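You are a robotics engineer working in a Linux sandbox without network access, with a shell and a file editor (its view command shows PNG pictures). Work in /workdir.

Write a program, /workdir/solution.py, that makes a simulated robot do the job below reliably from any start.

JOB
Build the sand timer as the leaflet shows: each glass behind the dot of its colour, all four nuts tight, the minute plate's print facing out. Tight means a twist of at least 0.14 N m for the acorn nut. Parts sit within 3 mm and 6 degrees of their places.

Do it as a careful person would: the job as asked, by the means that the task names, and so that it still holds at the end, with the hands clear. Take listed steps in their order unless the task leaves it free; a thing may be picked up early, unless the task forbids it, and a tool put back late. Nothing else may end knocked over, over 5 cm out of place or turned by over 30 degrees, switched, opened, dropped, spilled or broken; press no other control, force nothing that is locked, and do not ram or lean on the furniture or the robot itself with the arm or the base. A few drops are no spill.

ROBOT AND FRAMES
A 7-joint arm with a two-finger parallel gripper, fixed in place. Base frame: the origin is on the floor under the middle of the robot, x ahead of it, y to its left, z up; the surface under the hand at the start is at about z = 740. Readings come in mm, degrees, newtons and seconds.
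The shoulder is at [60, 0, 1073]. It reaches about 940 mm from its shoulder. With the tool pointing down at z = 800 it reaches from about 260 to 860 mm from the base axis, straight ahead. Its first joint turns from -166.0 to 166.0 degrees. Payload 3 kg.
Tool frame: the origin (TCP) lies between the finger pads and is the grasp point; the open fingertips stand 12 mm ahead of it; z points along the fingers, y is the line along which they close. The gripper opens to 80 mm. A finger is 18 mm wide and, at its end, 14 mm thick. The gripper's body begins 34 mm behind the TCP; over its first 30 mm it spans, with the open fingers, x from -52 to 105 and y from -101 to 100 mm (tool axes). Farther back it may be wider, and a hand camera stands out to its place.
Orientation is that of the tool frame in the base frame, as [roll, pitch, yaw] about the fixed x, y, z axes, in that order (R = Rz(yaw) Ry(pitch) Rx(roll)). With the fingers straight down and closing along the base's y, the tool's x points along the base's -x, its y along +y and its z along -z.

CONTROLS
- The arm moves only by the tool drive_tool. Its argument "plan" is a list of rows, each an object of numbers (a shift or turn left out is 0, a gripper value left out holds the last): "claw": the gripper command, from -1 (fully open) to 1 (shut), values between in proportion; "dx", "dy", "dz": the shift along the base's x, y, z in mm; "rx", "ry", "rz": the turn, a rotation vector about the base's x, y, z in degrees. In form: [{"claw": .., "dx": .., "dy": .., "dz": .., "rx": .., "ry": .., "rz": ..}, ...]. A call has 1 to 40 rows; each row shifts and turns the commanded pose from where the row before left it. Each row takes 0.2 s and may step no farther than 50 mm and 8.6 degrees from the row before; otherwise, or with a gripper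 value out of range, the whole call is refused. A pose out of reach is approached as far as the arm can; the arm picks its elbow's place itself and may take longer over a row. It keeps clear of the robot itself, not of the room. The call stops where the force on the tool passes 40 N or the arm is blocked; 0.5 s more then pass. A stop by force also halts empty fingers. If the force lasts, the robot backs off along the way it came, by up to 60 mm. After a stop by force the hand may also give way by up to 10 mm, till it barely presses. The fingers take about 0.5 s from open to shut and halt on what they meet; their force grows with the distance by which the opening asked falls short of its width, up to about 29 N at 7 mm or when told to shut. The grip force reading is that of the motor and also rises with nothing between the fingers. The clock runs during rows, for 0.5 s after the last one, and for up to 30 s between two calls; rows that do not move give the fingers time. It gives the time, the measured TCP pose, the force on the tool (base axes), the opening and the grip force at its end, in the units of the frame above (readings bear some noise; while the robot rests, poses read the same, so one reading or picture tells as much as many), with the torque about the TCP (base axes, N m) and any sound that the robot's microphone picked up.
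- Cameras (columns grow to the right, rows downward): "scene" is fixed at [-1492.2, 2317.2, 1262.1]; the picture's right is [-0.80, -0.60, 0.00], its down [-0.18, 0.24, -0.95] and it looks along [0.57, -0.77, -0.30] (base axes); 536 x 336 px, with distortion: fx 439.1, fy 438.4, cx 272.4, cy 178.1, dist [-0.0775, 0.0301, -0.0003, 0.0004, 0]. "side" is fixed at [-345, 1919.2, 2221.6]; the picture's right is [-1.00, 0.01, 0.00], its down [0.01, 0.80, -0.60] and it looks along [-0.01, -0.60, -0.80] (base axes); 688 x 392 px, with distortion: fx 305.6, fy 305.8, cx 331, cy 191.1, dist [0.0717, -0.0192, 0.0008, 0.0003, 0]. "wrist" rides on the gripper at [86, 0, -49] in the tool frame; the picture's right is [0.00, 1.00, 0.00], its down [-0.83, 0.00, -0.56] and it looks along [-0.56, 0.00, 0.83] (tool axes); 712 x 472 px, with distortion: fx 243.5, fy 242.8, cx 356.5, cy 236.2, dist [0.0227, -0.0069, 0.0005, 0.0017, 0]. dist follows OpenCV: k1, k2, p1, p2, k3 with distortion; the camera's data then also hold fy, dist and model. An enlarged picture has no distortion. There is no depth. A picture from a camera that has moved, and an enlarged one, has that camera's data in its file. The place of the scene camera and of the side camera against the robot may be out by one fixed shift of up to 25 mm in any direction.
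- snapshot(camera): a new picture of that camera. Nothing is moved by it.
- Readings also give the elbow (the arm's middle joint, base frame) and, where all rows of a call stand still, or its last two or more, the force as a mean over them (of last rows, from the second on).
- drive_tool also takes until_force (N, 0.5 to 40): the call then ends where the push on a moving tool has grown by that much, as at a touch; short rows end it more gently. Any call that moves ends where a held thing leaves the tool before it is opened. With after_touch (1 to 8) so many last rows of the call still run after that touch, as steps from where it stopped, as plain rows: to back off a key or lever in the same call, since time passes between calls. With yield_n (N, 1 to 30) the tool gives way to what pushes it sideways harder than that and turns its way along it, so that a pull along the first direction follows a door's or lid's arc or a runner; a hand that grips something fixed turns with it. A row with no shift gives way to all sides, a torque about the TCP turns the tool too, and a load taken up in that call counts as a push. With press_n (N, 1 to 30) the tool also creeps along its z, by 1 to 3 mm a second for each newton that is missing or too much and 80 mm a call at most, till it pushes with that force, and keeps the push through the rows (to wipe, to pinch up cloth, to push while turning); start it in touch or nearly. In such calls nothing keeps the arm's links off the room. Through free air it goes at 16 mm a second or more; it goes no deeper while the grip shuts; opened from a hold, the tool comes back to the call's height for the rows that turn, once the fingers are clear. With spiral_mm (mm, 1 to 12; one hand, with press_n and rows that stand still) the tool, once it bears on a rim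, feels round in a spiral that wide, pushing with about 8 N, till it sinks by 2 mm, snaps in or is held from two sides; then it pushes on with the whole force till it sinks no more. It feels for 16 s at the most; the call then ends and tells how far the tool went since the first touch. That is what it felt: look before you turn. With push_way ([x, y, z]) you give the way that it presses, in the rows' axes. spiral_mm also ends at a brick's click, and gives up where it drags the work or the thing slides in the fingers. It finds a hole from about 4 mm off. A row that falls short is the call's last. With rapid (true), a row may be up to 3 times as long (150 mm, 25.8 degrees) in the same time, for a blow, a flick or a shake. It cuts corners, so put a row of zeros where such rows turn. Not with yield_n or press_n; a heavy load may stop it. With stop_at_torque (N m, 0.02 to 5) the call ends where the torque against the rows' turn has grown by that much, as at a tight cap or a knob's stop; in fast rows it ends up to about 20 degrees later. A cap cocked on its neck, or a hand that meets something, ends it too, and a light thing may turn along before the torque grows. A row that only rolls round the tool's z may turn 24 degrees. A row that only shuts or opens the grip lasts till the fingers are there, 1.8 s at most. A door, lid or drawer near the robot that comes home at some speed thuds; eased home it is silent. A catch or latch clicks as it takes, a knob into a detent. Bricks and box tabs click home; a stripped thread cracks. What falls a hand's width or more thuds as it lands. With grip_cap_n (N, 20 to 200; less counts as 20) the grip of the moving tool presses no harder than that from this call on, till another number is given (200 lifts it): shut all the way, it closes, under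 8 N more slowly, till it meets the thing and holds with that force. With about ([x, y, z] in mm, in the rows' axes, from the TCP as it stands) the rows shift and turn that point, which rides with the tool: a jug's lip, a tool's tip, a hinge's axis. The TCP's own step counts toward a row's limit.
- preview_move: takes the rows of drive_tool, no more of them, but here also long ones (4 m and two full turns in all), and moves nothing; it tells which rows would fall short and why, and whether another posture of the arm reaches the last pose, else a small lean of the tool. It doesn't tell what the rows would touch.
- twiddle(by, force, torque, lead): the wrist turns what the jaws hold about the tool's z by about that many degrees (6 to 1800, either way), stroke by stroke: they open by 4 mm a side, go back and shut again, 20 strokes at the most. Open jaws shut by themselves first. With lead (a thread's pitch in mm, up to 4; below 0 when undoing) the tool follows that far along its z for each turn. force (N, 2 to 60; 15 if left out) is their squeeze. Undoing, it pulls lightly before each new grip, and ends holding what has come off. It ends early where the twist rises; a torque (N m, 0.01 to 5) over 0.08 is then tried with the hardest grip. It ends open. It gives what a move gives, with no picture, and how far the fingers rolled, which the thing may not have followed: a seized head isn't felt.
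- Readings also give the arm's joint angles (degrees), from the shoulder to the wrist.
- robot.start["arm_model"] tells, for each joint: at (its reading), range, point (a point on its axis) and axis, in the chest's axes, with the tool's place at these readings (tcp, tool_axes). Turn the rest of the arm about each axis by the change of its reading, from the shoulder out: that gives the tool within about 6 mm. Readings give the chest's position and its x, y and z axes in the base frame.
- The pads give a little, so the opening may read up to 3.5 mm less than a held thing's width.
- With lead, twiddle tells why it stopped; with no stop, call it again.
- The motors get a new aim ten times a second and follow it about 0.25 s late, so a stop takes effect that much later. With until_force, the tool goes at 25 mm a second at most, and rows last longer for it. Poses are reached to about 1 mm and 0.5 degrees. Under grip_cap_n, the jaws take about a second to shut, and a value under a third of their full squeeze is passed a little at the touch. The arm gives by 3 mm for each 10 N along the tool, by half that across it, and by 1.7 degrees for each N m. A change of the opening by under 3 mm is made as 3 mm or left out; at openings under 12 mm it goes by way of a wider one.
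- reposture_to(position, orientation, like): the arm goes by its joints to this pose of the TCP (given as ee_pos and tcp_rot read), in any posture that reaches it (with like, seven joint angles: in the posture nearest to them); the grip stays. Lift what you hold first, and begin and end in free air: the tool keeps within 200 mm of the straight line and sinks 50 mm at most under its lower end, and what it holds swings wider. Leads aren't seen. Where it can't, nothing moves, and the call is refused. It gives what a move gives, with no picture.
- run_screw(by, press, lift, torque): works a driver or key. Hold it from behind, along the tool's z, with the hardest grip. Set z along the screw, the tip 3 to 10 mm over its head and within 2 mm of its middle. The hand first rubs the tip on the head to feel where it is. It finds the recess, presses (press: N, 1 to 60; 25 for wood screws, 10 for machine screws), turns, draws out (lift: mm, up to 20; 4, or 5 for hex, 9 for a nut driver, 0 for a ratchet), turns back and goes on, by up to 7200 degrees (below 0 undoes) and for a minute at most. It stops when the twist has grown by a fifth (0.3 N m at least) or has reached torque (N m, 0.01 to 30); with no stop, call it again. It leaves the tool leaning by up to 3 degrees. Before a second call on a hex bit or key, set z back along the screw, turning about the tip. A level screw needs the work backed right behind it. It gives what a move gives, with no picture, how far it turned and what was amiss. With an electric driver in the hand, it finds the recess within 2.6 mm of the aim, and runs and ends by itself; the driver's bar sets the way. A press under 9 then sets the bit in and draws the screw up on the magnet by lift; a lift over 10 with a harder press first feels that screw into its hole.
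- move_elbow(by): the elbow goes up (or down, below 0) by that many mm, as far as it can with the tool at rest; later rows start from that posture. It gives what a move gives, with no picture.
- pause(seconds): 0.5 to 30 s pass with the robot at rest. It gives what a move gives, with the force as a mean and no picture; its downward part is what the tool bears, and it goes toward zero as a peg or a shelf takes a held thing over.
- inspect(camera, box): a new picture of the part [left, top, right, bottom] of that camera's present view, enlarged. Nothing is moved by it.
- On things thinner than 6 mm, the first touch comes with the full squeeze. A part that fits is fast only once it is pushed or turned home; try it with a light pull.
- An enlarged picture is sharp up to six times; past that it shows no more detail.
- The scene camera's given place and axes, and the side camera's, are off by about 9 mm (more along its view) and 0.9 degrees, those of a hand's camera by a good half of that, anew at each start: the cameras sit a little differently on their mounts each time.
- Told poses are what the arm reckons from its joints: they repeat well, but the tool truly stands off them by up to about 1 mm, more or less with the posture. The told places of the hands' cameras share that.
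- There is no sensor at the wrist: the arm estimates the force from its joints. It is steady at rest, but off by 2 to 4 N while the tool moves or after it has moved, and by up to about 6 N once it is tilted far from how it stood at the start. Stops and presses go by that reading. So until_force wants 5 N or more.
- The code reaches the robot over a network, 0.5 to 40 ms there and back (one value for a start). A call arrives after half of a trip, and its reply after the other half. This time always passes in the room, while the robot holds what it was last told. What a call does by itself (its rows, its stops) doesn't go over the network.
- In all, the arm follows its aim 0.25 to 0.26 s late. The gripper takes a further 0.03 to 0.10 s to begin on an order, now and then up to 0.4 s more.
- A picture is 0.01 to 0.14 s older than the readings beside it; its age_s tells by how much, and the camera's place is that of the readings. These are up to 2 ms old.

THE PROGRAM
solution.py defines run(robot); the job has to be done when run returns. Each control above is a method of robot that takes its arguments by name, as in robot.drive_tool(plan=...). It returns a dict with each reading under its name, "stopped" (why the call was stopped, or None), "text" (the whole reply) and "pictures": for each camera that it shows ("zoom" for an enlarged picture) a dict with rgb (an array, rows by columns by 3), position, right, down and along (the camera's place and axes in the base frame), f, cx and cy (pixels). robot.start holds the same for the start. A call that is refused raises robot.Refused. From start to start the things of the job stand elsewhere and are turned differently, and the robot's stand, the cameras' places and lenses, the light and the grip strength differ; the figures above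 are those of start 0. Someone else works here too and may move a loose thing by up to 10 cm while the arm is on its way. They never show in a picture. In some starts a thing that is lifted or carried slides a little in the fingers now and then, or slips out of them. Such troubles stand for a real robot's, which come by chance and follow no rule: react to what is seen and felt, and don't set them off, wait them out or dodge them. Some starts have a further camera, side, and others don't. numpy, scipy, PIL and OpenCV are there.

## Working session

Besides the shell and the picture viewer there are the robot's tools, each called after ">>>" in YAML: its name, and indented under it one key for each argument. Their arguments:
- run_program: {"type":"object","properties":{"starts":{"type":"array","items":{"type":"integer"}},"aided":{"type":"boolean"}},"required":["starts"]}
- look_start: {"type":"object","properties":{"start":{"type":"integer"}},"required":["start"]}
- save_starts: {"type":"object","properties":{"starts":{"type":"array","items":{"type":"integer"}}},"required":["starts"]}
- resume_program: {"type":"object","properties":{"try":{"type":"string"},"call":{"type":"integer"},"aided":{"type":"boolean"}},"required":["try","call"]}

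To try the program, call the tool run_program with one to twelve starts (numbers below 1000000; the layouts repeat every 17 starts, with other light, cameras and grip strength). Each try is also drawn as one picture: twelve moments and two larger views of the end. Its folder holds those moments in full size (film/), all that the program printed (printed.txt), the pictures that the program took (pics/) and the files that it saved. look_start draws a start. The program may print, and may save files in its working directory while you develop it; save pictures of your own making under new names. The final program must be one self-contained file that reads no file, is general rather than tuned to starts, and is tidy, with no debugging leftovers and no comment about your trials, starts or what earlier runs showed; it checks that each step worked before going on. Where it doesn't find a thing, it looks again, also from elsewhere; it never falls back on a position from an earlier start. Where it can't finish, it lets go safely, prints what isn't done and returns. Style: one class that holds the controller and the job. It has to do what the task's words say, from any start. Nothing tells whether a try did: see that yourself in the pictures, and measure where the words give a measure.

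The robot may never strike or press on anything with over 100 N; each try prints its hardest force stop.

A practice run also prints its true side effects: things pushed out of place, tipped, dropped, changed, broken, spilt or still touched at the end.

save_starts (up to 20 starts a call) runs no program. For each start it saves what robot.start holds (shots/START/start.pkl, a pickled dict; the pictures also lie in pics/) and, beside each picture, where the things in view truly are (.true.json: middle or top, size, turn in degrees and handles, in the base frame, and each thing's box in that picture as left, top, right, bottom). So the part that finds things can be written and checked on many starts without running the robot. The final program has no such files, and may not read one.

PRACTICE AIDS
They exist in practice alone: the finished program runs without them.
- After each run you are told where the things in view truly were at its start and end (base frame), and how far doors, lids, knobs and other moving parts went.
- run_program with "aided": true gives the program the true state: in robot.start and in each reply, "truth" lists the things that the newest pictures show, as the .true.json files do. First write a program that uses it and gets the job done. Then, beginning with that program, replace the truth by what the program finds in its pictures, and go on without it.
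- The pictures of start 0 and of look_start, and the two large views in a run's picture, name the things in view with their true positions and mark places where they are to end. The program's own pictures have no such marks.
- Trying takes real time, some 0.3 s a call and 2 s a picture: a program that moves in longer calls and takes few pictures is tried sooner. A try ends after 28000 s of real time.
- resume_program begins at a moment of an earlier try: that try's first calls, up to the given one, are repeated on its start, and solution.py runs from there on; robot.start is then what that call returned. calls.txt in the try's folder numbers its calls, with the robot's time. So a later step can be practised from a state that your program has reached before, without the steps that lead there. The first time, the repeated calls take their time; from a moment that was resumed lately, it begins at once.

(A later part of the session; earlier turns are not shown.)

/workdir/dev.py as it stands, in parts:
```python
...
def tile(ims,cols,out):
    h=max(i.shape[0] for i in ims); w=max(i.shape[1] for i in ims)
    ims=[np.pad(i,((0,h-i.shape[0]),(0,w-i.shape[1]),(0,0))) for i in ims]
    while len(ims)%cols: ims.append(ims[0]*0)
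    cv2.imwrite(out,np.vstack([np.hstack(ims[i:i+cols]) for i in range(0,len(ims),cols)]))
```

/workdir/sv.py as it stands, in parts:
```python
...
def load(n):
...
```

```bash
cd /workdir && for f in exp8 exp9 exp10 exp11; do echo "== $f"; cat $f.py; done; cut -c1-260 runs/012_start0/printed.txt | tail -30; cut -c1-260 runs/011_start0/printed.txt | tail -22
```

```text
== exp8
def tilted(x,y,z,yaw,tilt):
    # tilt>0: box low (hand leans to the box side); yaw = heading of tool x
    return shift(x,y,z)@turn(z=yaw+180)@DOWN@turn(y=tilt)
def put(b,P,gap,name,above=25,hi=130,press=4,out=70,force=6):
    b.fly(shift(z=hi)@P); b.go(shift(z=above)@P,still=1); b.go(shift(z=above-8)@P,step=3,still=1,tag=name+' over')
    b.go(shift(z=-press)@P,step=1.5,until_force=force,tag=name+' down')
    if gap: b.grip(gap); b.go(shift(z=out)@P); b.zoom(P[:3,3]-[0,0,15],80,name+'_in')
def e1(b):
    b.pick(shift(575.1,134.3,763)@turn(z=100)@DOWN,50,'seat')
    put(b,W@shift(0,0,14+23)@turn(z=180)@DOWN,45,'seat',hi=170,out=150)
    b.pick(shift(660.6,73.5,740+94)@DOWN,40,'glass',lift=150)
    put(b,W@shift(0,0,19+94)@turn(z=180)@DOWN,40,'glass',above=28)
    b.pick(shift(518.4,261.4,755)@DOWN,45,'cap')
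    put(b,W@shift(0,0,102+15)@turn(z=180)@DOWN,45,'cap',hi=90)
    for (x,y),(u,v) in zip([(752.3,-256.7),(748.1,-316.5),(743.9,-376.4),(739.7,-436.2)],RODS):
        b.pick(shift(x,y,748+94)@turn(z=-4)@DOWN,34,'spindle',lift=150)
        P=W@shift(u,v,22+94)@turn(z=180)@DOWN
        b.fly(shift(z=140)@P); b.go(shift(z=120)@P,still=1); b.go(shift(z=100)@P,step=1.5,until_force=6,tag='enter'); b.go(shift(z=8)@P,step=5,until_force=8,tag='slide'); b.go(shift(z=-4)@P,step=1.5,until_force=6,tag='final'); b.grip(34); b.go(shift(z=90)@P)
    b.pick(shift(470,-298,753.5)@turn(z=94)@DOWN,70,'top')
    b.zoom(b.T[:3,3],236,'top_wide')
    P=W@shift(0,0,118+13.5)@turn(z=180)@DOWN
    put(b,P,70,'top',above=32,hi=80,force=8)
    b.pick(shift(562.6,-261.2,754)@turn(z=0)@DOWN,40,'nut')
    P=W@shift(80,28,130+14)@turn(z=180)@DOWN
    put(b,P,0,'nut',above=22,hi=70,press=0)
    b.zoom(b.T[:3,3]-[0,0,10],60,'nut_on')
    for k in range(5):
        b.last=b.r.twiddle(by=720 if k<1 else 1800,force=15,torque=0.2,lead=1.0); b.aim=b.T; b.show('twiddle'); print(b.last['tcp_rot'],b.last['joint angles']); b.zoom(b.T[:3,3]-[0,0,10],60,'nut_tw')
    b.go(shift(z=60)@b.T); b.zoom(W[:3,3]+[0,0,100],120,'done')
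def e2(b):
    a=23.6; c=np.array([582.3,-184.9])+7*np.array([np.cos(np.radians(a)),np.sin(np.radians(a))])
    G=tilted(*c,753.5,a+180,0)
    b.pick(G,40,'lying')
    P=tilted(378,-210,753.5,270,0)
    put(b,P,40,'lay',hi=120,press=0,above=20)
    G=tilted(378,-210+5,756,270,50)
    b.fly(shift(z=120)@G); b.go(shift(z=25)@G); b.go(G,step=4,until_force=8,tag='at'); b.zoom(G[:3,3],60,'tilt_at'); b.grip(0); b.zoom(G[:3,3],60,'tilt_grip'); b.go(shift(z=100)@G,still=1); b.zoom(b.T[:3,3],60,'tilt_held')
    P=tilted(378,-190,756,270,-25)
    b.go(shift(z=100)@P,still=1,tag='turned'); b.zoom(b.T[:3,3],60,'turned')
    b.go(shift(z=15)@P); b.go(shift(z=-4)@P,step=1.5,until_force=6,tag='down'); b.zoom(b.T[:3,3],60,'down'); b.grip(40); b.zoom(b.T[:3,3],60,'released'); b.go(shift(z=60)@P,still=1); b.zoom([378,-190,750],60,'after')
    # limits of tilt above the table
    for t in (-35,-45,60,70):
        P=tilted(378,-190,740,270,t)
        b.fly(shift(z=130)@P); b.go(shift(z=70)@P); b.go(shift(z=5)@P,step=2,until_force=6,tag='floor %d'%t); b.go(shift(z=130)@P)
    for t in (30,45,60):
        P=tilted(378,-190,740,180,0)@turn(x=-t)
        b.fly(shift(z=160)@P); b.go(shift(z=110)@P); b.go(shift(z=5)@P,step=2,until_force=6,tag='roll %d'%t); b.go(shift(z=160)@P)
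def e3(b):
    b.pick(shift(660.6,73.5,740+94)@DOWN,40,'glass',lift=150)
    put(b,shift(400,300,834)@DOWN,40,'aside')
    L=shift(750,11,745)@turn(z=-104)
    G=L@tilted(-60,0,29,0,30)
    b.fly(shift(z=200)@G); b.go(shift(z=100)@G,gap=20,still=1); b.zoom(L[:3,3],100,'plate'); b.go(G,step=4,until_force=7,tag='at'); b.grip(0); b.zoom(b.T[:3,3],100,'plate_grip')
    b.go(shift(z=30)@G,step=5,still=1,tag='lift'); b.zoom(b.T[:3,3],100,'plate_held'); b.go(shift(z=170)@G,still=1); b.zoom(b.T[:3,3],150,'plate_held')
    hold=inverse(L)@G
    S=W@shift(-SLOT_END,SLOT_Y,DECK+1)@turn(y=5)@shift(25,0,0)
    P=S@hold
    b.fly(shift(z=150)@P); b.go(shift(z=15)@P,step=20,still=1,tag='over'); b.zoom(S[:3,3]+[-30,0,10],120,'over')
    b.go(shift(z=-8)@P,step=1,until_force=5,tag='down'); b.zoom(S[:3,3]+[-30,0,10],120,'down'); b.grip(16); b.zoom(S[:3,3]+[-30,0,10],120,'released')
    T=b.T; b.go(T@shift(z=-40),step=10,still=1); b.zoom(S[:3,3]+[-30,0,10],120,'left')
    Q=W@tilted(-125,SLOT_Y,42,0,25)
    b.go(W@tilted(-135,SLOT_Y,80,0,25),gap=0,still=3); b.go(Q,step=10,still=1,tag='behind')
    for x in (-105,-90,-80,-74):
        b.go(W@tilted(x,SLOT_Y,42,0,25),step=2,until_force=7,tag='push'); b.zoom(S[:3,3]+[-30,0,10],120,'push')
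    b.go(W@tilted(-110,SLOT_Y,70,0,25)); b.go(W@tilted(-110,SLOT_Y,200,0,25),still=1); b.zoom(S[:3,3]+[-30,0,10],100,'end')
def e4(b):
    b.pick(shift(575.1,134.3,763)@turn(z=100)@DOWN,50,'seat')
    P=W@shift(0,0,14+23)@turn(z=180)@DOWN
    b.fly(shift(z=170)@P)
    for o in [(2,0,0),(0,3,0),(-2,-2,0)]:
        H=nudge(P,np.r_[W[:3,:3]@o,0,0,0])
        b.go(shift(z=14)@H,still=1); b.go(shift(z=-4)@H,step=1.5,until_force=5,tag='rim')
        b.last=b.r.drive_tool(plan=[{'dx':0}]*5,press_n=8,spiral_mm=4); b.aim=b.T; b.show('spiral'); b.zoom(b.T[:3,3]-[0,0,10],70,'spiral')
        b.go(shift(z=20)@b.T,step=10)
    for o in [(1.5,0,0),(0,2,0)]:
        H=nudge(P,np.r_[W[:3,:3]@o,0,0,0])
        b.go(shift(z=10)@H,still=1)
        b.last=b.r.drive_tool(plan=[{'dz':-1.5}]*8,yield_n=2); b.aim=b.T; b.show('yield')
        b.go(shift(z=20)@b.T,step=10)
    put(b,P,45,'seat',hi=170,out=170)
    G=W@shift(80,0,125)@turn(z=180)@DOWN
    b.go(shift(z=40)@G,gap=80); b.go(G,step=10,still=1); b.grip(0); b.zoom(b.T[:3,3],100,'rods')
    b.go(shift(-100,0,0)@G,step=10,still=2,tag='drag'); b.zoom(b.T[:3,3],200,'dragged')
    H=nudge(shift(-100,0,0)@G,[0,0,0,0,0,-35]); b.go(H,still=2,tag='turn');  b.go(shift(z=15)@H,step=5,still=3,tag='lift'); b.zoom(b.T[:3,3],200,'lifted'); b.go(H,step=3,still=1,tag='down'); b.grip(80); b.go(shift(z=100)@H,still=1); b.zoom(b.T[:3,3],236,'end')
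def run(robot):
    b=B(robot)
    {522:e1,391:e2,397:e3,450:e4}[min((522,391,397,450),key=lambda x:abs(x+.4-robot.start['ee_pos'][0]))](b)
== exp9
def run(robot):
    b=B(robot)
    b.pick(shift(470,-298,753.5)@turn(z=94)@DOWN,70,'top')
    b.zoom(b.T[:3,3],236,'top_wide')
    P=W@shift(0,0,118+13.5)@turn(z=180)@DOWN
    b.fly(shift(z=80)@P); b.go(shift(z=25)@P,still=1); b.zoom(b.T[:3,3],236,'top_over')
    put(b,P,70,'top',above=32,hi=80,force=8)
    b.pick(shift(562.6,-261.2,754)@turn(z=0)@DOWN,40,'nut')
    P=W@shift(80,28,130+14)@turn(z=180)@DOWN
    b.fly(shift(z=70)@P); b.go(shift(z=12)@P,still=1); b.zoom(b.T[:3,3]-[0,0,10],60,'nut_over')
    b.trial(P,[(2.5,0,0),(0,1.5,0),(0,1,0),(0,0,0)],12,'nut',press=0,force=5)
    b.go(P,step=1,until_force=5,tag='on')
    b.zoom(b.T[:3,3]-[0,0,10],60,'nut_on')
    for k in range(4):
        b.last=b.r.twiddle(by=720 if k<1 else 1800,force=15,torque=0.2,lead=1.0); b.aim=b.T; b.show('twiddle'); print(b.last['tcp_rot'],b.last['joint angles']); b.zoom(b.T[:3,3]-[0,0,10],60,'nut_tw')
    b.go(shift(z=60)@b.T); b.zoom(W[:3,3]+[0,0,100],120,'done')
== exp10
def run(robot):
    b=B(robot)
    def nut():
        r=b.r.inspect(camera='wrist',box=[200,40,512,248])
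        return [t for t in r.get('truth',[]) if 'nut' in t['name'] and t['centre'][2]>800]
    b.pick(shift(562.6,-261.2,754)@turn(z=0)@DOWN,40,'nut')
    P=W@shift(80,-28,130+14)@turn(z=180)@DOWN
    b.fly(shift(z=70)@P); b.go(shift(z=12)@P,still=1)
    b.go(P,step=1,until_force=5,tag='on'); print(nut())
    b.go(shift(z=2)@b.T,step=1,still=2,tag='pull')
    b.go(P,step=1,until_force=5,tag='on')
    for k in range(4):
        b.last=b.r.twiddle(by=1800,force=15,torque=0.06,lead=1.0); b.aim=b.T; b.show('twiddle'); print(b.last['tcp_rot'],b.last['joint angles'],nut())
        if b.last['stopped']: break
    b.zoom(b.T[:3,3]-[0,0,10],60,'nut_tw')
    j=b.last['joint angles'][6]
    b.go(b.T@turn(z=-j-100),still=1); print(b.last['joint angles'])
    b.grip(0); T=b.T
    for k in range(1,45):
        b.go(T@turn(z=4*k),still=2); n=nut()
        print(4*k,round(-difference(T,b.T)[5],1),b.last['moment'],b.last['ft_force'],n and n[0]['yaw'],[x for x in b.last['text'].split('\n') if 'sound' in x or 'crack' in x])
        if k==12: b.grip(34); b.grip(0)
    b.grip(34); b.go(shift(z=60)@b.T); b.zoom(W[:3,3]+[0,0,100],120,'done')
== exp11
def run(robot):
    b=B(robot)
    def nut():
        f=lambda r:[(t['yaw'],t['centre'][2]) for t in r.get('truth',[]) if 'nut' in t['name'] and t['centre'][2]>800]
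        n=f(b.r.snapshot(camera='wrist'))
        if n: return n
        T=b.T; b.go(shift(z=40)@T,still=1); n=f(b.r.snapshot(camera='wrist')); b.go(T,step=20,still=1); return n,'up'
    print(nut(),b.last['joint angles'][6])
    for k in range(8):
        T=b.T; b.aim=T; m0=b.r.pause(seconds=0.5)['moment']; b.grip(0,tag='')
        b.last=b.r.drive_tool(plan=[{'rz':-5}]*5+[{'dx':0}]*3); m=b.last['moment']; b.aim=turn(z=0)@nudge(T,[0,0,0,0,0,-25]); e=difference(b.aim,b.T)[5]
        b.last=b.r.drive_tool(plan=[{'claw':.15}]); print('turn',k,m0[2],m[2],b.last['moment'][2],round(e,2),nut())
    for tq in (0.14,0.2,0.2,0.3,0.3,0.5,1.0):
        b.last=b.r.twiddle(by=360,force=15,torque=tq,lead=1.0); b.aim=b.T; b.show('twiddle %s'%tq); print(nut())
[(-119.0, 884.0)] -161.9
turn 0 -0.06 0.11 -0.08 0.2 [(-143.0, 884.0)]
turn 1 -0.08 0.08 0.01 0.1 ([(-144.0, 884.0)], 'up')
turn 2 0.02 0.13 0.04 0.1 ([], 'up')
turn 3 -0.02 0.23 0.02 0.4 ([], 'up')
turn 4 -0.06 -0.11 -0.08 -0.1 ([], 'up')
turn 5 0.04 -0.24 -0.25 -0.1 [(-153.0, 884.0)]
turn 6 -0.25 0.16 -0.06 0.3 [(-153.0, 884.0)]
turn 7 -0.06 -0.06 -0.08 -0.2 [(-153.0, 884.0)]
twiddle 0.14 t 431.9 inW [ 82.5 -28.4 144.6] err [0. 0. 0. 0. 0. 0.] F [-0.8, 0.0, -0.5] M [-0.15, 0.05, 0.01] gap 33.8 0.1 the twist at the wrist rose to the torqu ['fingers rolled: 1.0', 'strokes: 2', 'stopped: the twist at the wrist rose to the torque asked
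[(-153.0, 884.0)]
twiddle 0.2 t 443.3 inW [ 82.5 -28.3 144.5] err [0. 0. 0. 0. 0. 0.] F [-0.8, -0.5, -1.2] M [-0.05, 0.07, -0.05] gap 32.9 0.0 the twist at the wrist rose to the torqu ['fingers rolled: 2.0', 'strokes: 2', 'stopped: the twist at the wrist rose to the torque aske
[(-153.0, 884.0)]
twiddle 0.2 t 454.0 inW [ 82.5 -28.4 144.4] err [0. 0. 0. 0. 0. 0.] F [-0.1, -0.4, -0.9] M [0.08, 0.16, -0.09] gap 32.9 0.0 the twist at the wrist rose to the torqu ['fingers rolled: 1.0', 'strokes: 2', 'stopped: the twist at the wrist rose to the torque asked
[(-153.0, 884.0)]
twiddle 0.3 t 483.5 inW [ 82.1 -29.7 144. ] err [0. 0. 0. 0. 0. 0.] F [0.1, -0.5, -0.8] M [0.04, 0.01, -0.1] gap 32.9 0.1  ['fingers rolled: 360.0', 'strokes: 3']
[(-154.0, 884.0)]
twiddle 0.3 t 507.2 inW [ 81.9 -29.1 143.6] err [0. 0. 0. 0. 0. 0.] F [0.6, 0.2, -0.2] M [-0.06, 0.14, -0.07] gap 32.7 0.1 the twist at the wrist rose to the torqu ['fingers rolled: 116.0', 'strokes: 3', 'stopped: the twist at the wrist rose to the torque aske
([], 'up')
twiddle 0.5 t 536.1 inW [ 82.4 -29.2 143.8] err [0. 0. 0. 0. 0. 0.] F [1.0, -1.1, -1.5] M [-0.06, 0.21, -0.16] gap 33.2 0.2 it turns too hard, or the strokes slip,  ['fingers rolled: 160.0', 'strokes: 4', 'stopped: it turns too hard, or the strokes slip, at ab
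([], 'up')
twiddle 1.0 t 566.6 inW [ 84.4 -30.7 145.3] err [0. 0. 0. 0. 0. 0.] F [0.6, -0.5, -0.1] M [0.07, 0.23, -0.13] gap 34.4 0.1  ['fingers rolled: 360.0', 'strokes: 4']
([], 'up')
96 96.1 [-0.14, -0.03, -0.09] [-0.9, -0.7, -0.8] [] []
100 100.0 [-0.1, 0.08, -0.16] [-0.7, -0.8, -0.5] [] []
104 103.9 [-0.11, 0.14, -0.03] [1.0, -0.8, -0.9] [] []
108 107.6 [0.09, 0.01, 0.38] [-0.2, -1.2, 0.8] [] []
112 111.7 [-0.21, 0.2, 0.25] [-0.2, 0.1, -1.0] [] []
116 115.5 [-0.09, 0.0, 0.34] [-0.6, 0.5, -1.1] [] []
120 119.6 [0.05, 0.08, 0.13] [-0.2, -1.1, -0.8] [] []
124 123.8 [0.13, 0.05, -0.07] [-0.4, -1.4, -0.9] [] []
128 128.1 [0.04, 0.06, 0.14] [-0.3, -0.8, -1.3] [] []
132 132.0 [-0.01, 0.19, -0.08] [-0.6, -0.7, -0.1] [] []
136 136.2 [-0.05, 0.18, -0.04] [0.5, -0.1, 0.2] [] []
140 140.1 [0.04, 0.37, 0.09] [0.7, -0.8, 0.0] [] []
144 143.7 [-0.02, -0.23, 0.27] [0.5, -0.2, -1.2] [] []
148 147.6 [-0.17, 0.39, 0.2] [0.5, -1.2, -1.2] [] []
152 151.6 [-0.07, 0.45, 0.09] [1.9, -0.1, -0.9] [] []
156 156.0 [-0.01, 0.23, 0.01] [0.6, -0.2, -1.1] [] []
160 159.8 [-0.05, 0.42, 0.02] [0.6, 0.2, 0.2] [] []
164 164.0 [0.16, 0.01, 0.06] [0.3, -1.1, -0.8] [] []
168 168.1 [-0.15, 0.25, -0.13] [-1.3, -0.3, 0.9] [] []
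172 171.9 [0.13, 0.02, -0.16] [-0.8, -0.5, -0.9] [] []
176 176.1 [-0.1, 0.2, -0.06] [1.2, 0.2, -0.4] [] []
grip t 430.0 inW [ 81.4 -27.6 144.2] err [-0.1  0.2  0.1 -0.   0.1 -0.1] F [-0.1, -0.3, -0.7] M [-0.12, 0.1, -0.01] gap 33.6 0.1  []
```

```bash
cd /workdir && python -c "
import pickle,numpy as np
s=pickle.load(open('shots/0/start.pkl','rb'))
print({k:(v if k not in('pictures','text','truth') else type(v)) for k,v in s.items()})
print({k:v for k,v in s['pictures']['wrist'].items() if k!='rgb'})
"; cut -c1-200 runs/010_start0/calls.txt | tail -5; ls runs/012_start0 runs/012_start0/film; cat runs/012_start0/calls.txt | tail -25 | cut -c1-150
```

```text
{'stopped': None, 'text': <class 'str'>, 'time': 0.0, 'ee_pos': [522.5, -92.8, 1020.3], 'tcp_rot': [-180.0, 0.1, 179.9], 'ft_force': [0.0, 0.0, 0.0], 'moment': [0.0, 0.0, 0.0], 'finger_gap': 80.0, 'grasp_force': 0.1, 'joint angles': [12.8, -10.2, -23.8, 137.2, -5.2, 52.2, -7.4], 'elbow': [84.9, -28.1, 1397.1], 'chest position': [0.1, -0.0, 1073.1], 'chest axes': [[1.0, 0.0, 0.0], [0.0, 1.0, 0.0], [0.0, 0.0, 1.0]], 'pictures': <class 'dict'>, 'arm_model': {'at': [12.81, -10.22, -23.75, 137.25, -5.18, 52.18, -7.38], 'range': [[-164.0, 164.0], [-99.0, 99.0], [-164.0, 164.0], [6.0, 174.0], [-164.0, 164.0], [-33.0, 179.0], [-209.0, 119.0]], 'point': [[60.0, 0.0, 0.0], [60.0, 0.0, 0.0], [5.3, -12.4, 311.0], [85.2, -28.4, 324.4], [435.1, -81.5, 154.1], [435.1, -81.5, 154.1], [522.5, -92.9, 47.2]], 'axis': [[0.0, 0.0, 1.0], [-0.2216, 0.9751, 0.0], [-0.1729, -0.0393, 0.9841], [0.1837, 0.9804, 0.0714], [0.7839, -0.1022, -0.6125], [0.1293, 0.9916, 0.0], [0.001, -0.0001, -1.0]], 'slides': [False, False, False, False, False, False, False], 'tcp': [522.6, -92.9, -52.8], 'tool_axes': [[-1.0, 0.0009, -0.001], [0.0009, 1.0, -0.0001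], [0.001, -0.0001, -1.0]]}}
{'position': array([ 436.8,  -92.8, 1069.2]), 'right': array([1.3e-03, 1.0e+00, 7.0e-04]), 'down': array([ 0.8267, -0.0014,  0.5627]), 'along': array([ 5.627e-01, -2.000e-04, -8.267e-01]), 'f': 243.5, 'cx': 356.5, 'cy': 236.2, 'fy': 242.8, 'dist': array([ 0.0227, -0.0069,  0.0005,  0.0017,  0.    ]), 'model': 'radial', 'age_s': 0.042}
140 357.7 s inspect
141 390.8 s twiddle
142 390.9 s inspect
143 391.8 s drive_tool
144 391.8 s inspect
runs/012_start0:
calls.txt
film
film.png
pics
printed.txt
solution.py

runs/012_start0/film:
00_149s.png
01_157s.png
02_166s.png
03_304s.png
04_372s.png
05_393s.png
06_415s.png
07_443s.png
08_483s.png
09_537s.png
10_567s.png
11_569s.png
179 421.0 s drive_tool
180 421.1 s snapshot
181 431.9 s twiddle
182 432.0 s snapshot
183 443.3 s twiddle
184 443.4 s snapshot
185 454.0 s twiddle
186 454.0 s snapshot
187 483.5 s twiddle
188 483.5 s snapshot
189 507.2 s twiddle
190 507.2 s snapshot
191 508.2 s drive_tool
192 508.2 s snapshot
193 509.4 s drive_tool
194 536.1 s twiddle
195 536.1 s snapshot
196 537.1 s drive_tool
197 537.1 s snapshot
198 538.2 s drive_tool
199 566.6 s twiddle
200 566.6 s snapshot
201 567.6 s drive_tool
202 567.6 s snapshot
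203 568.8 s drive_tool
```

```bash
cd /workdir && for d in 009_start34 009_start0 009_start17 009_start51; do echo == $d; cut -c1-230 runs/$d/printed.txt | head -42; done 2>/dev/null | head -120; python - <<'EOF'
import pickle,cv2,numpy as np
from dev import tile
for d in ('009_start34',):
    S=pickle.load(open(f'runs/{d}/shots.pkl','rb'))
    print([s['name'] for s in S])
    ims=[cv2.resize(s['pic']['rgb'][...,::-1],(534,356),interpolation=cv2.INTER_AREA) for s in S[3:]]
    tile(ims,4,'v/a.png')
EOF
```

```text
== 009_start34
at t 4.3 inW [ -43.4 -151.5   94. ] err [ 0.1  0.2  0.  -0.1  0.2  0.1] F [1.2, 0.4, 0.4] M [-0.09, 0.2, 0.0] gap 40.0 0.0  []
grip t 5.3 inW [ -43.4 -151.5   94.1] err [ 0.1  0.2  0.1 -0.1  0.1  0.1] F [1.2, 0.5, 0.4] M [-0.1, 0.21, 0.0] gap 18.8 28.1  []
lifted t 7.8 inW [ -43.  -151.5  244.7] err [-0.3  0.2  0.7 -0.1  0.2  0.1] F [0.9, -1.3, -0.4] M [0.22, 0.26, 0.15] gap 18.8 28.1  []
aside over t 12.3 inW [ 255.  -324.7  110.7] err [ 0.2 -0.1 -0.3 -0.   0.1  0.1] F [0.5, -0.6, 0.0] M [0.08, 0.14, -0.12] gap 18.8 27.8  []
aside down t 15.5 inW [ 254.7 -324.8   94.4] err [ 0.5  0.   4.4 -0.   0.1  0.1] F [1.0, -0.8, -1.2] M [-0.15, 0.27, -0.04] gap 18.8 28.0 stopped in row 13: the force on the tool ["stopped in row 13: the force on the tool changed 
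grip t 16.5 inW [ 254.7 -324.8   94.3] err [ 0.   0.  -0.1  0.   0.   0. ] F [0.9, -0.8, -0.9] M [-0.15, 0.27, -0.04] gap 39.8 0.1  []
at t 27.3 inW [-146.4 -166.6   44.2] err [ 0.2 -0.1 10.2  0.2 -0.   0. ] F [1.5, -1.5, 0.5] M [0.33, 0.14, -0.07] gap 19.8 0.1 stopped in row 25: the force on the tool ["stopped in row 25: the force on the tool changed by as much 
grip t 28.2 inW [-146.6 -166.6   44.4] err [0.2 0.  0.2 0.  0.  0. ] F [2.3, -1.7, 0.6] M [0.34, 0.26, -0.09] gap 2.2 28.3  []
lift t 29.8 inW [-146.3 -166.6   64.1] err [ 0.1 -0.1  0.1 -0.2 -0.1  0. ] F [-0.5, -1.0, 0.6] M [0.19, 0.0, -0.02] gap 2.2 28.4  []
over t 35.8 inW [-98.1 -57.   70.1] err [ 0.1  0.   0.2 -0.1 -0.2  0.3] F [2.1, -0.4, 0.7] M [-0.06, 0.15, 0.01] gap 2.2 28.1  []
down t 38.4 inW [-98.2 -57.   63.2] err [ 0.2 -0.1 16.3 -0.1 -0.2  0.3] F [3.0, -0.3, -0.4] M [-0.18, 0.42, -0.06] gap 2.2 28.4 stopped in row 10: the force on the tool ["stopped in row 10: the force on the tool changed by as much
grip t 39.4 inW [-98.2 -57.   63.3] err [0.  0.  0.1 0.  0.  0. ] F [2.9, -0.3, -0.1] M [-0.19, 0.42, -0.06] gap 16.2 0.1  []
behind t 44.1 inW [-124.2  -57.3   42.2] err [-0.7  0.4  0.2  0.2  0.4 -0.1] F [2.1, -0.4, 0.3] M [-0.08, 0.14, 0.09] gap 0.0 21.2  []
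push t 46.8 inW [-104.8  -56.6   42.3] err [-0.3 -0.4  0.3  0.2  0.4 -0.1] F [3.8, -1.6, -1.0] M [0.2, 0.45, -0.17] gap 0.0 20.5  []
push t 49.0 inW [-89.7 -57.3  42.1] err [-0.2  0.3  0.1  0.2  0.4 -0.1] F [3.9, -1.7, 0.9] M [0.11, 0.43, -0.12] gap 0.0 20.9  []
push t 50.6 inW [-81.6 -57.2  42.9] err [ 1.6 -0.1  0.9  0.3  0.6  0.2] F [8.7, -2.7, 1.1] M [0.0, 0.59, -0.1] gap 0.0 20.7  []
push t 51.7 inW [-80.7 -57.1  42.2] err [ 6.6 -1.2  0.2  0.2  0.4  0. ] F [2.1, -0.7, 0.3] M [-0.05, 0.31, -0.35] gap 0.0 20.4 stopped in row 3: the force on the tool  ["stopped in row 3: the force on the tool changed by as much a
== 009_start0
at t 5.0 inW [  52.3 -194.8   22.5] err [-0.3 -0.1 -0.5  0.3  0.1  0.1] F [0.6, 0.2, 0.5] M [-0.15, 0.09, -0.11] gap 50.0 0.0  []
grip t 6.0 inW [  52.3 -194.8   22.5] err [-0.3 -0.1 -0.5  0.3  0.1  0.1] F [0.7, 0.0, 0.4] M [-0.13, 0.1, -0.1] gap 28.7 28.9  []
lifted t 8.7 inW [  51.9 -194.8  200.2] err [ 0.1 -0.2  0.2 -0.   0.1  0.1] F [0.9, 0.3, 0.0] M [0.04, 0.19, -0.12] gap 28.7 28.8  []
seat over t 14.4 inW [-0.1 -0.2 54.3] err [ 0.2  0.2  0.3  0.1  0.1 -0.2] F [0.2, -0.2, 0.6] M [-0.13, 0.16, -0.06] gap 28.7 29.3  []
seat down t 18.1 inW [-0.2 -0.2 36.1] err [ 0.3  0.2  3.1  0.1  0.1 -0.2] F [-0.1, -0.5, 1.3] M [0.1, 0.13, 0.02] gap 28.5 28.8 stopped in row 14: the force on the tool ["stopped in row 14: the force on the tool changed by as much
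grip t 19.0 inW [-0.2 -0.2 36. ] err [ 0.   0.  -0.1  0.   0.   0. ] F [0.2, -0.5, 0.5] M [0.09, 0.11, 0.02] gap 44.5 0.0  []
at t 23.8 inW [ -43.2 -150.6   94.2] err [-0.3 -0.7  0.2 -0.1 -0.   0.1] F [0.5, -1.2, 0.8] M [0.14, 0.18, -0.06] gap 39.5 0.1  []
grip t 24.7 inW [ -43.3 -150.6   94.2] err [-0.2 -0.7  0.2 -0.2  0.  -0. ] F [0.6, -1.2, 0.9] M [0.13, 0.2, -0.06] gap 19.0 29.3  []
lifted t 27.2 inW [ -43.3 -151.6  244.6] err [ 0.   0.3  0.6 -0.1  0.  -0. ] F [0.8, 0.4, -0.3] M [-0.07, 0.2, -0.13] gap 19.0 29.4  []
glass over t 31.2 inW [ 1.00e-01 -1.00e-01  1.33e+02] err [-0.1  0.2  0.   0.1 -0.   0.1] F [0.4, 0.6, -0.4] M [-0.06, 0.17, -0.05] gap 19.0 29.0  []
glass down t 34.8 inW [ -0.5   0.5 114.2] err [ 0.4 -0.5  5.2 -0.  -0.1  0.1] F [1.1, -2.0, 1.2] M [-0.02, 0.1, -0.08] gap 19.0 29.2 stopped in row 15: the force on the tool ["stopped in row 15: the force on the tool changed by as
grip t 35.7 inW [-1.00e-01  3.00e-01  1.14e+02] err [-0.3  0.2 -0.2  0.   0.   0. ] F [0.5, -0.7, 0.3] M [0.07, 0.05, -0.1] gap 40.1 0.1  []
at t 41.1 inW [ 131.3 -309.    14.7] err [ 0.3 -0.2 -0.3  0.   0.1 -0.2] F [0.5, 0.8, 0.3] M [-0.16, 0.06, -0.17] gap 45.0 0.1  []
grip t 42.5 inW [ 131.3 -309.    14.7] err [ 0.3 -0.2 -0.3  0.   0.1 -0.2] F [0.4, 0.7, 0.4] M [-0.15, 0.06, -0.17] gap 26.2 29.0  []
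lifted t 45.3 inW [ 131.5 -309.5  199.9] err [ 0.2  0.4 -0.1  0.   0.2 -0.2] F [-0.2, -0.6, -0.2] M [0.05, 0.07, -0.04] gap 26.2 29.4  []
cap over t 49.5 inW [ -0.2  -0.2 133.6] err [ 0.3  0.2 -0.4 -0.  -0.1 -0. ] F [0.2, -0.3, 0.0] M [-0.18, 0.23, 0.0] gap 26.2 29.8  []
cap down t 52.9 inW [ -0.2  -0.2 117.5] err [ 0.3  0.2  4.5 -0.  -0.1 -0. ] F [-0.4, -0.4, 0.7] M [0.0, 0.13, -0.02] gap 26.2 28.9 stopped in row 14: the force on the tool ["stopped in row 14: the force on the tool changed by as m
grip t 54.1 inW [-1.000e-01 -2.000e-01  1.175e+02] err [-0.1  0.   0.   0.   0.   0. ] F [-0.2, -0.5, -0.4] M [0.0, 0.13, -0.01] gap 45.2 0.2  []
at t 59.4 inW [-195.5  155.7  102.5] err [-0.1  0.   0.5  0.1  0.1  0.1] F [1.1, 0.8, -0.2] M [-0.16, 0.28, -0.08] gap 34.2 0.0  []
grip t 60.3 inW [-195.5  155.7  102.5] err [-0.1  0.   0.5  0.1  0.1  0.1] F [1.2, 0.8, -0.2] M [-0.15, 0.3, -0.08] gap 16.9 29.4  []
lifted t 62.8 inW [-195.7  155.8  251.8] err [ 0.1 -0.1 -0.2  0.1  0.1  0.1] F [1.2, -0.1, -0.5] M [-0.19, 0.24, -0.06] gap 16.9 29.3  []
enter t 68.9 inW [-79.9 -27.9 216.3] err [-0.2 -0.1  0.3  0.  -0.   0. ] F [0.6, 0.1, 0.2] M [-0.11, 0.31, -0.08] gap 16.9 28.9  []
slide t 73.2 inW [-79.9 -27.6 125.2] err [-0.2 -0.4  1.2  0.  -0.   0. ] F [1.1, -0.6, 0.7] M [-0.05, 0.08, -0.04] gap 16.9 29.9  []
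final t 75.7 inW [-80.1 -27.5 116.3] err [ 0.  -0.5  4.3  0.  -0.   0. ] F [0.5, -0.3, 1.1] M [-0.07, 0.17, -0.03] gap 16.9 29.3 stopped in row 8: the force on the tool  ["stopped in row 8: the force on the tool changed by as much
grip t 76.6 inW [-80.1 -27.4 116.2] err [ 0.  -0.1 -0.1  0.   0.   0. ] F [0.6, -0.4, 0.5] M [-0.07, 0.15, -0.03] gap 33.8 0.1  []
at t 81.7 inW [-202.2  214.7  102.2] err [-0.4  0.6  0.2 -0.1  0.1 -0.3] F [-0.1, 0.8, 0.0] M [-0.23, 0.04, 0.08] gap 33.8 0.2  []
grip t 82.6 inW [-202.2  214.7  102.2] err [-0.4  0.6  0.2  0.   0.1  0.2] F [0.2, 1.1, 0.5] M [-0.22, 0.14, 0.11] gap 16.9 28.7  []
lifted t 85.2 inW [-202.6  215.3  252.3] err [-0.1 -0.1  0.3 -0.1  0.1  0.2] F [1.4, -0.1, -0.8] M [-0.02, 0.25, -0.01] gap 16.9 29.3  []
enter t 91.5 inW [-80.3  28.  216.3] err [ 0.3 -0.1  0.3 -0.  -0.2 -0.1] F [0.4, -0.5, -0.3] M [-0.07, 0.19, -0.17] gap 16.9 28.8  []
slide t 95.8 inW [-80.   28.  125.1] err [-0.   0.   1.1 -0.  -0.2 -0.1] F [0.4, -0.6, -1.4] M [-0.04, 0.21, -0.05] gap 16.9 29.3  []
final t 98.2 inW [-80.   28.2 116.2] err [-0.  -0.2  4.2 -0.  -0.2 -0.1] F [1.0, -0.8, 0.4] M [0.05, 0.14, -0.25] gap 16.9 29.1 stopped in row 8: the force on the tool  ["stopped in row 8: the force on the tool changed by as much 
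grip t 99.2 inW [-80.   28.2 116.2] err [0. 0. 0. 0. 0. 0.] F [1.4, -1.2, -0.1] M [0.08, 0.16, -0.26] gap 33.8 0.0  []
at t 104.7 inW [-210.1  275.2  101.9] err [ 0.2 -0.4 -0.1  0.   0.2 -0.1] F [-0.1, 0.0, -0.1] M [-0.09, 0.21, -0.11] gap 33.8 0.0  []
grip t 105.6 inW [-210.1  275.2  102. ] err [ 0.2 -0.4  0.   0.   0.1 -0.1] F [-0.1, -0.1, -0.1] M [-0.08, 0.21, -0.11] gap 16.9 28.7  []
lifted t 108.1 inW [-209.8  274.6  252.4] err [ 0.   0.3  0.4  0.   0.2 -0.1] F [-0.6, -1.1, -0.4] M [0.06, -0.09, -0.05] gap 16.9 28.5  []
enter t 115.7 inW [ 80.3 -28.2 216.3] err [-0.2  0.2  0.3  0.1 -0.1 -0.1] F [1.5, 0.0, 0.2] M [0.02, 0.21, 0.01] gap 16.9 29.3  []
slide t 120.0 inW [ 80.  -27.8 125. ] err [-0.  -0.2  1.   0.1 -0.1 -0.1] F [0.2, 0.0, 0.4] M [-0.22, 0.22, 0.03] gap 16.9 29.5  []
final t 122.3 inW [ 80.  -27.8 115.9] err [-0.  -0.2  3.9  0.1 -0.1 -0.1] F [0.0, 0.0, 0.0] M [-0.01, -0.03, -0.07] gap 16.9 29.2 stopped in row 8: the force on the tool  ["stopped in row 8: the force on the tool changed by as muc
grip t 123.2 inW [ 80.  -27.8 115.9] err [0. 0. 0. 0. 0. 0.] F [-0.1, -0.4, -0.2] M [0.02, -0.02, -0.07] gap 33.8 0.1  []
Traceback (most recent call last):
== 009_start17
at t 4.3 inW [-21.2 113.2  14.1] err [ 0.3 -0.   0.6 -0.   0.1 -0.2] F [0.7, -0.3, 0.1] M [0.07, -0.01, -0.05] gap 40.0 0.1  []
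grip t 5.2 inW [-21.1 113.1  14.1] err [ 0.3  0.1  0.6 -0.   0.1 -0.2] F [0.7, -0.1, 0.2] M [0.07, -0.02, -0.04] gap 21.1 43.0  []
lifted t 8.0 inW [-20.4 113.1 200. ] err [-0.4  0.2  0.  -0.   0.1 -0.2] F [-1.4, -1.4, 0.9] M [0.17, -0.02, -0.04] gap 21.1 42.9  []
lay over t 13.4 inW [180.7 180.5  25.7] err [ 0.1 -0.2  0.2  0.  -0.   0.1] F [0.1, -0.8, 0.2] M [0.08, 0.1, -0.01] gap 21.1 43.4  []
lay down t 15.5 inW [180.7 180.1  14.1] err [ 0.2  0.2  0.6 -0.1 -0.   0.1] F [-0.6, -1.4, 0.3] M [0.09, -0.09, -0.18] gap 21.1 43.0  []
grip t 16.4 inW [181.  180.   13.3] err [-0.1  0.3 -0.2  0.  -0.   0.1] F [-0.9, -1.4, 0.2] M [0.08, -0.13, -0.09] gap 40.0 0.0  []
at t 23.6 inW [181.7 175.7  15.9] err [ 0.  -0.3 -0.1  0.1  0.1  0. ] F [-2.5, 1.0, 2.7] M [-0.13, -0.12, -0.04] gap 40.0 0.1  []
grip t 24.6 inW [181.8 175.6  15.9] err [-0.1 -0.2 -0.1  0.1  0.1  0. ] F [-2.4, 1.0, 3.0] M [-0.07, -0.08, -0.08] gap 21.1 43.0  []
turned t 28.8 inW [184.  160.7 115.3] err [ 0.6 -0.2 -0.7  0.1 -0.1 -0. ] F [0.7, -0.3, -3.5] M [0.21, -0.16, 0.1] gap 21.1 43.2  []
down t 32.6 inW [184.7 160.6  17.1] err [-0.1  0.1  5.1 -0.  -0.1 -0. ] F [0.3, -0.9, 0.0] M [0.14, -0.15, 0.12] gap 21.1 42.5 stopped in row 11: the force on the tool ["stopped in row 11: the force on the tool changed by as much 
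grip t 33.6 inW [184.7 160.5  17.1] err [0.  0.1 0.  0.  0.  0. ] F [0.2, -0.7, 0.0] M [0.14, -0.16, 0.11] gap 40.1 0.0  []
floor -35 t 43.8 inW [184.8 160.6  15.4] err [-0.2  0.1 10.4  0.   0.1 -0. ] F [-1.1, -1.7, -1.9] M [0.35, -0.24, -0.08] gap 40.0 0.0 stopped in row 30: the force on the tool ["stopped in row 30: the force on the tool changed by a
floor -45 t 51.5 inW [183.7 160.9  32.4] err [ 0.8 -0.4 27.4 -0.3 -0.1  0. ] F [-1.2, -0.1, 0.4] M [0.17, -0.14, 0.01] gap 40.1 0.1 stopped in row 21: the force on the tool ["stopped in row 21: the force on the tool changed by as 
floor 60 t 63.3 inW [184.6 160.5  22.5] err [ 0.   0.2 17.5  0.2  0.1  0. ] F [-2.5, 0.9, 2.9] M [0.03, 0.09, -0.1] gap 40.1 0.1 stopped in row 26: the force on the tool ["stopped in row 26: the force on the tool changed by as muc
floor 70 t 71.0 inW [184.4 161.   33.5] err [ 0.1 -0.4 28.5 -0.   0.   0.1] F [-2.3, 0.7, 2.0] M [-0.25, 0.15, -0.08] gap 40.1 0.0 stopped in row 20: the force on the tool ["stopped in row 20: the force on the tool changed by as m
Traceback (most recent call last):
  File "solution.py", line 522, in run
    {522:e1,391:e2,397:e3,450:e4}[min((522,391,397,450),key=lambda x:abs(x+.4-robot.start['ee_pos'][0]))](b)
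    ~~~~~~~~~~~~~~~~~~~~~~~~~~~~~~~~~~~~~~~~~~~~~~~~~~~~~~~~~~~~~~~~~~~~~~~~~~~~~~~~~~~~~~~~~~~~~~~~~~~~~^^^
  File "solution.py", line 482, in e2
    b.fly(shift(z=160)@P); b.go(shift(z=110)@P); b.go(shift(z=5)@P,step=2,until_force=6,tag='roll %d'%t); b.go(shift(z=160)@P)
                                                 ~~~~^^^^^^^^^^^^^^^^^^^^^^^^^^^^^^^^^^^^^^^^^^^^^^^^^^^
  File "solution.py", line 411, in go
    s.last=s.r.drive_tool(plan=[row]*n+[{'dx':0}]*still,**kw)
           ~~~~~~~~~~~~~~^^^^^^^^^^^^^^^^^^^^^^^^^^^^^^^^^^^^
Refused: the rows must be a list of 1 to 40 entries
== 009_start51
at t 5.2 inW [  52.6 -195.1   22.7] err [-0.5  0.2 -0.3 -0.1 -0.1  0.2] F [0.5, 1.9, 0.9] M [-0.15, 0.1, -0.09] gap 49.9 0.0  []
grip t 6.3 inW [  52.7 -195.    22.7] err [-0.6  0.2 -0.3 -0.1 -0.1  0.2] F [0.7, 2.1, 0.9] M [-0.17, 0.12, -0.09] gap 0.0 26.8  []
lifted t 9.0 inW [  51.6 -195.   200.1] err [ 0.5  0.   0.1 -0.1 -0.2  0.2] F [0.9, -0.6, -1.2] M [-0.12, 0.15, -0.14] gap 0.0 26.8  []
rim t 16.6 inW [ 1.9 -0.  34.3] err [ 0.1 -0.   1.3 -0.  -0.1 -0.1] F [0.5, 0.9, 1.9] M [-0.31, 0.12, -0.11] gap 0.0 26.8 stopped in row 12: the force on the tool ["stopped in row 12: the force on the tool changed by as much as wa
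spiral t 31.5 inW [ 2.7 -8.7 34.1] err [0. 0. 0. 0. 0. 0.] F [3.1, -3.6, 8.9] M [0.22, 0.11, -0.04] gap 0.0 26.7  ['the tool went since the first touch: [0.9, 8.7, -0.1]']
rim t 36.0 inW [ 2.3  2.  34.4] err [-2.1  1.4  1.4  0.1  0.2  0. ] F [-0.1, 0.4, 0.8] M [-0.05, 0.01, -0.04] gap 0.0 26.6 stopped in row 11: the force on the tool ["stopped in row 11: the force on the tool changed by as much as w
spiral t 45.1 inW [ 4.   1.5 34.5] err [0. 0. 0. 0. 0. 0.] F [1.5, -0.3, -1.5] M [0.01, 0.07, -0.03] gap 0.0 0.1 stopped in row 5: the force on the tool  ['the tool went since the first touch: [-1.7, 0.8, 0.3]', 'stops so far: 1, 
rim t 50.1 inW [-2.3 -2.4 34.3] err [ 0.3  0.4  1.3 -0.1  0.   0. ] F [3.1, -0.9, 0.6] M [0.02, 0.25, -0.01] gap 0.0 0.1 stopped in row 12: the force on the tool ['stops so far: 1, the hardest at 40 N', "stopped in row 12: the for
spiral t 62.9 inW [-0.3  7.4 34.3] err [0. 0. 0. 0. 0. 0.] F [6.1, 3.8, 8.8] M [-0.13, -0.1, -0.09] gap 0.0 0.0  ['the tool went since the first touch: [-3.8, -9.4, 0.0]', 'stops so far: 1, the hardest at 40 N']
yield t 66.9 inW [ 5.4  2.  34.4] err [0. 0. 0. 0. 0. 0.] F [-2.2, 1.0, 6.8] M [-0.02, 0.07, -0.04] gap 0.0 0.4  ['stops so far: 1, the hardest at 40 N']
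yield t 70.9 inW [-0.5  1.9 34.3] err [0. 0. 0. 0. 0. 0.] F [-2.3, 3.3, 6.5] M [-0.26, 0.09, -0.01] gap 0.0 0.1  ['stops so far: 1, the hardest at 40 N']
seat over t 76.0 inW [ 0.4 -0.2 54.2] err [-0.3  0.3  0.2  0.2  0.2  0.2] F [1.0, 0.9, 0.5] M [-0.18, -0.04, 0.01] gap 0.0 0.0  ['stops so far: 1, the hardest at 40 N']
seat down t 79.7 inW [ 0.3 -0.5 34.3] err [-0.2  0.6  1.3  0.2  0.2  0.2] F [0.3, 0.7, -0.2] M [-0.21, -0.01, 0.18] gap 0.0 0.0 stopped in row 14: the force on the tool ['stops so far: 1, the hardest at 40 N', "stopped in row 14: 
grip t 80.6 inW [ 0.   0.5 34.5] err [ 0.1 -1.   0.2  0.   0.   0. ] F [-0.4, 0.2, -0.2] M [-0.14, -0.11, 0.1] gap 45.1 0.0  ['stops so far: 1, the hardest at 40 N']
grip t 86.0 inW [ 79.9  -0.2 125.2] err [ 0.1  0.2  0.2 -0.4 -0.2  0. ] F [3.2, 3.5, -0.9] M [-0.13, 0.06, 0.23] gap 61.9 39.3  ['stops so far: 1, the hardest at 40 N']
drag t 89.0 inW [176.4  19.4 125.1] err [ 1.6 -0.9  0.1 -0.1 -0.3 -0.3] F [3.7, 0.8, 1.4] M [-0.59, 0.03, -0.12] gap 61.9 38.6  ['stops so far: 1, the hardest at 40 N']
turn t 90.9 inW [180.   20.3 123.1] err [-2.1 -1.1 -1.9  0.1  0.2  8.3] F [0.0, -0.2, -0.3] M [0.07, 0.03, 0.02] gap 5.8 39.4 stopped in row 4: the held thing left th ['stops so far: 1, the hardest at 40 N', 'stopped in row 4: the
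lift t 92.8 inW [177.7  18.  137.8] err [ 0.6  0.7 -2.2 -0.5  0.9  0.2] F [-0.7, 1.1, -8.4] M [-0.38, 0.32, -0.2] gap 6.0 39.1  ['stops so far: 1, the hardest at 40 N']
down t 94.6 inW [178.5  18.7 124.6] err [-0.3  0.2 -0.4 -0.1  0.1  0.2] F [-5.4, 1.7, -0.8] M [-0.21, -0.21, -0.09] gap 5.8 38.7  ['stops so far: 1, the hardest at 40 N']
grip t 96.2 inW [178.7  19.  124.5] err [-0.6 -0.1 -0.5 -0.2  0.2  0.3] F [1.1, -0.1, 0.1] M [-0.02, -0.03, -0.04] gap 79.7 0.1  ['stops so far: 1, the hardest at 40 N']
['glass_grip', 'glass_held', 'aside_in', 'plate', 'plate_grip', 'plate_held', 'plate_held', 'over', 'down', 'released', 'left', 'push', 'push', 'push', 'push', 'end']
```

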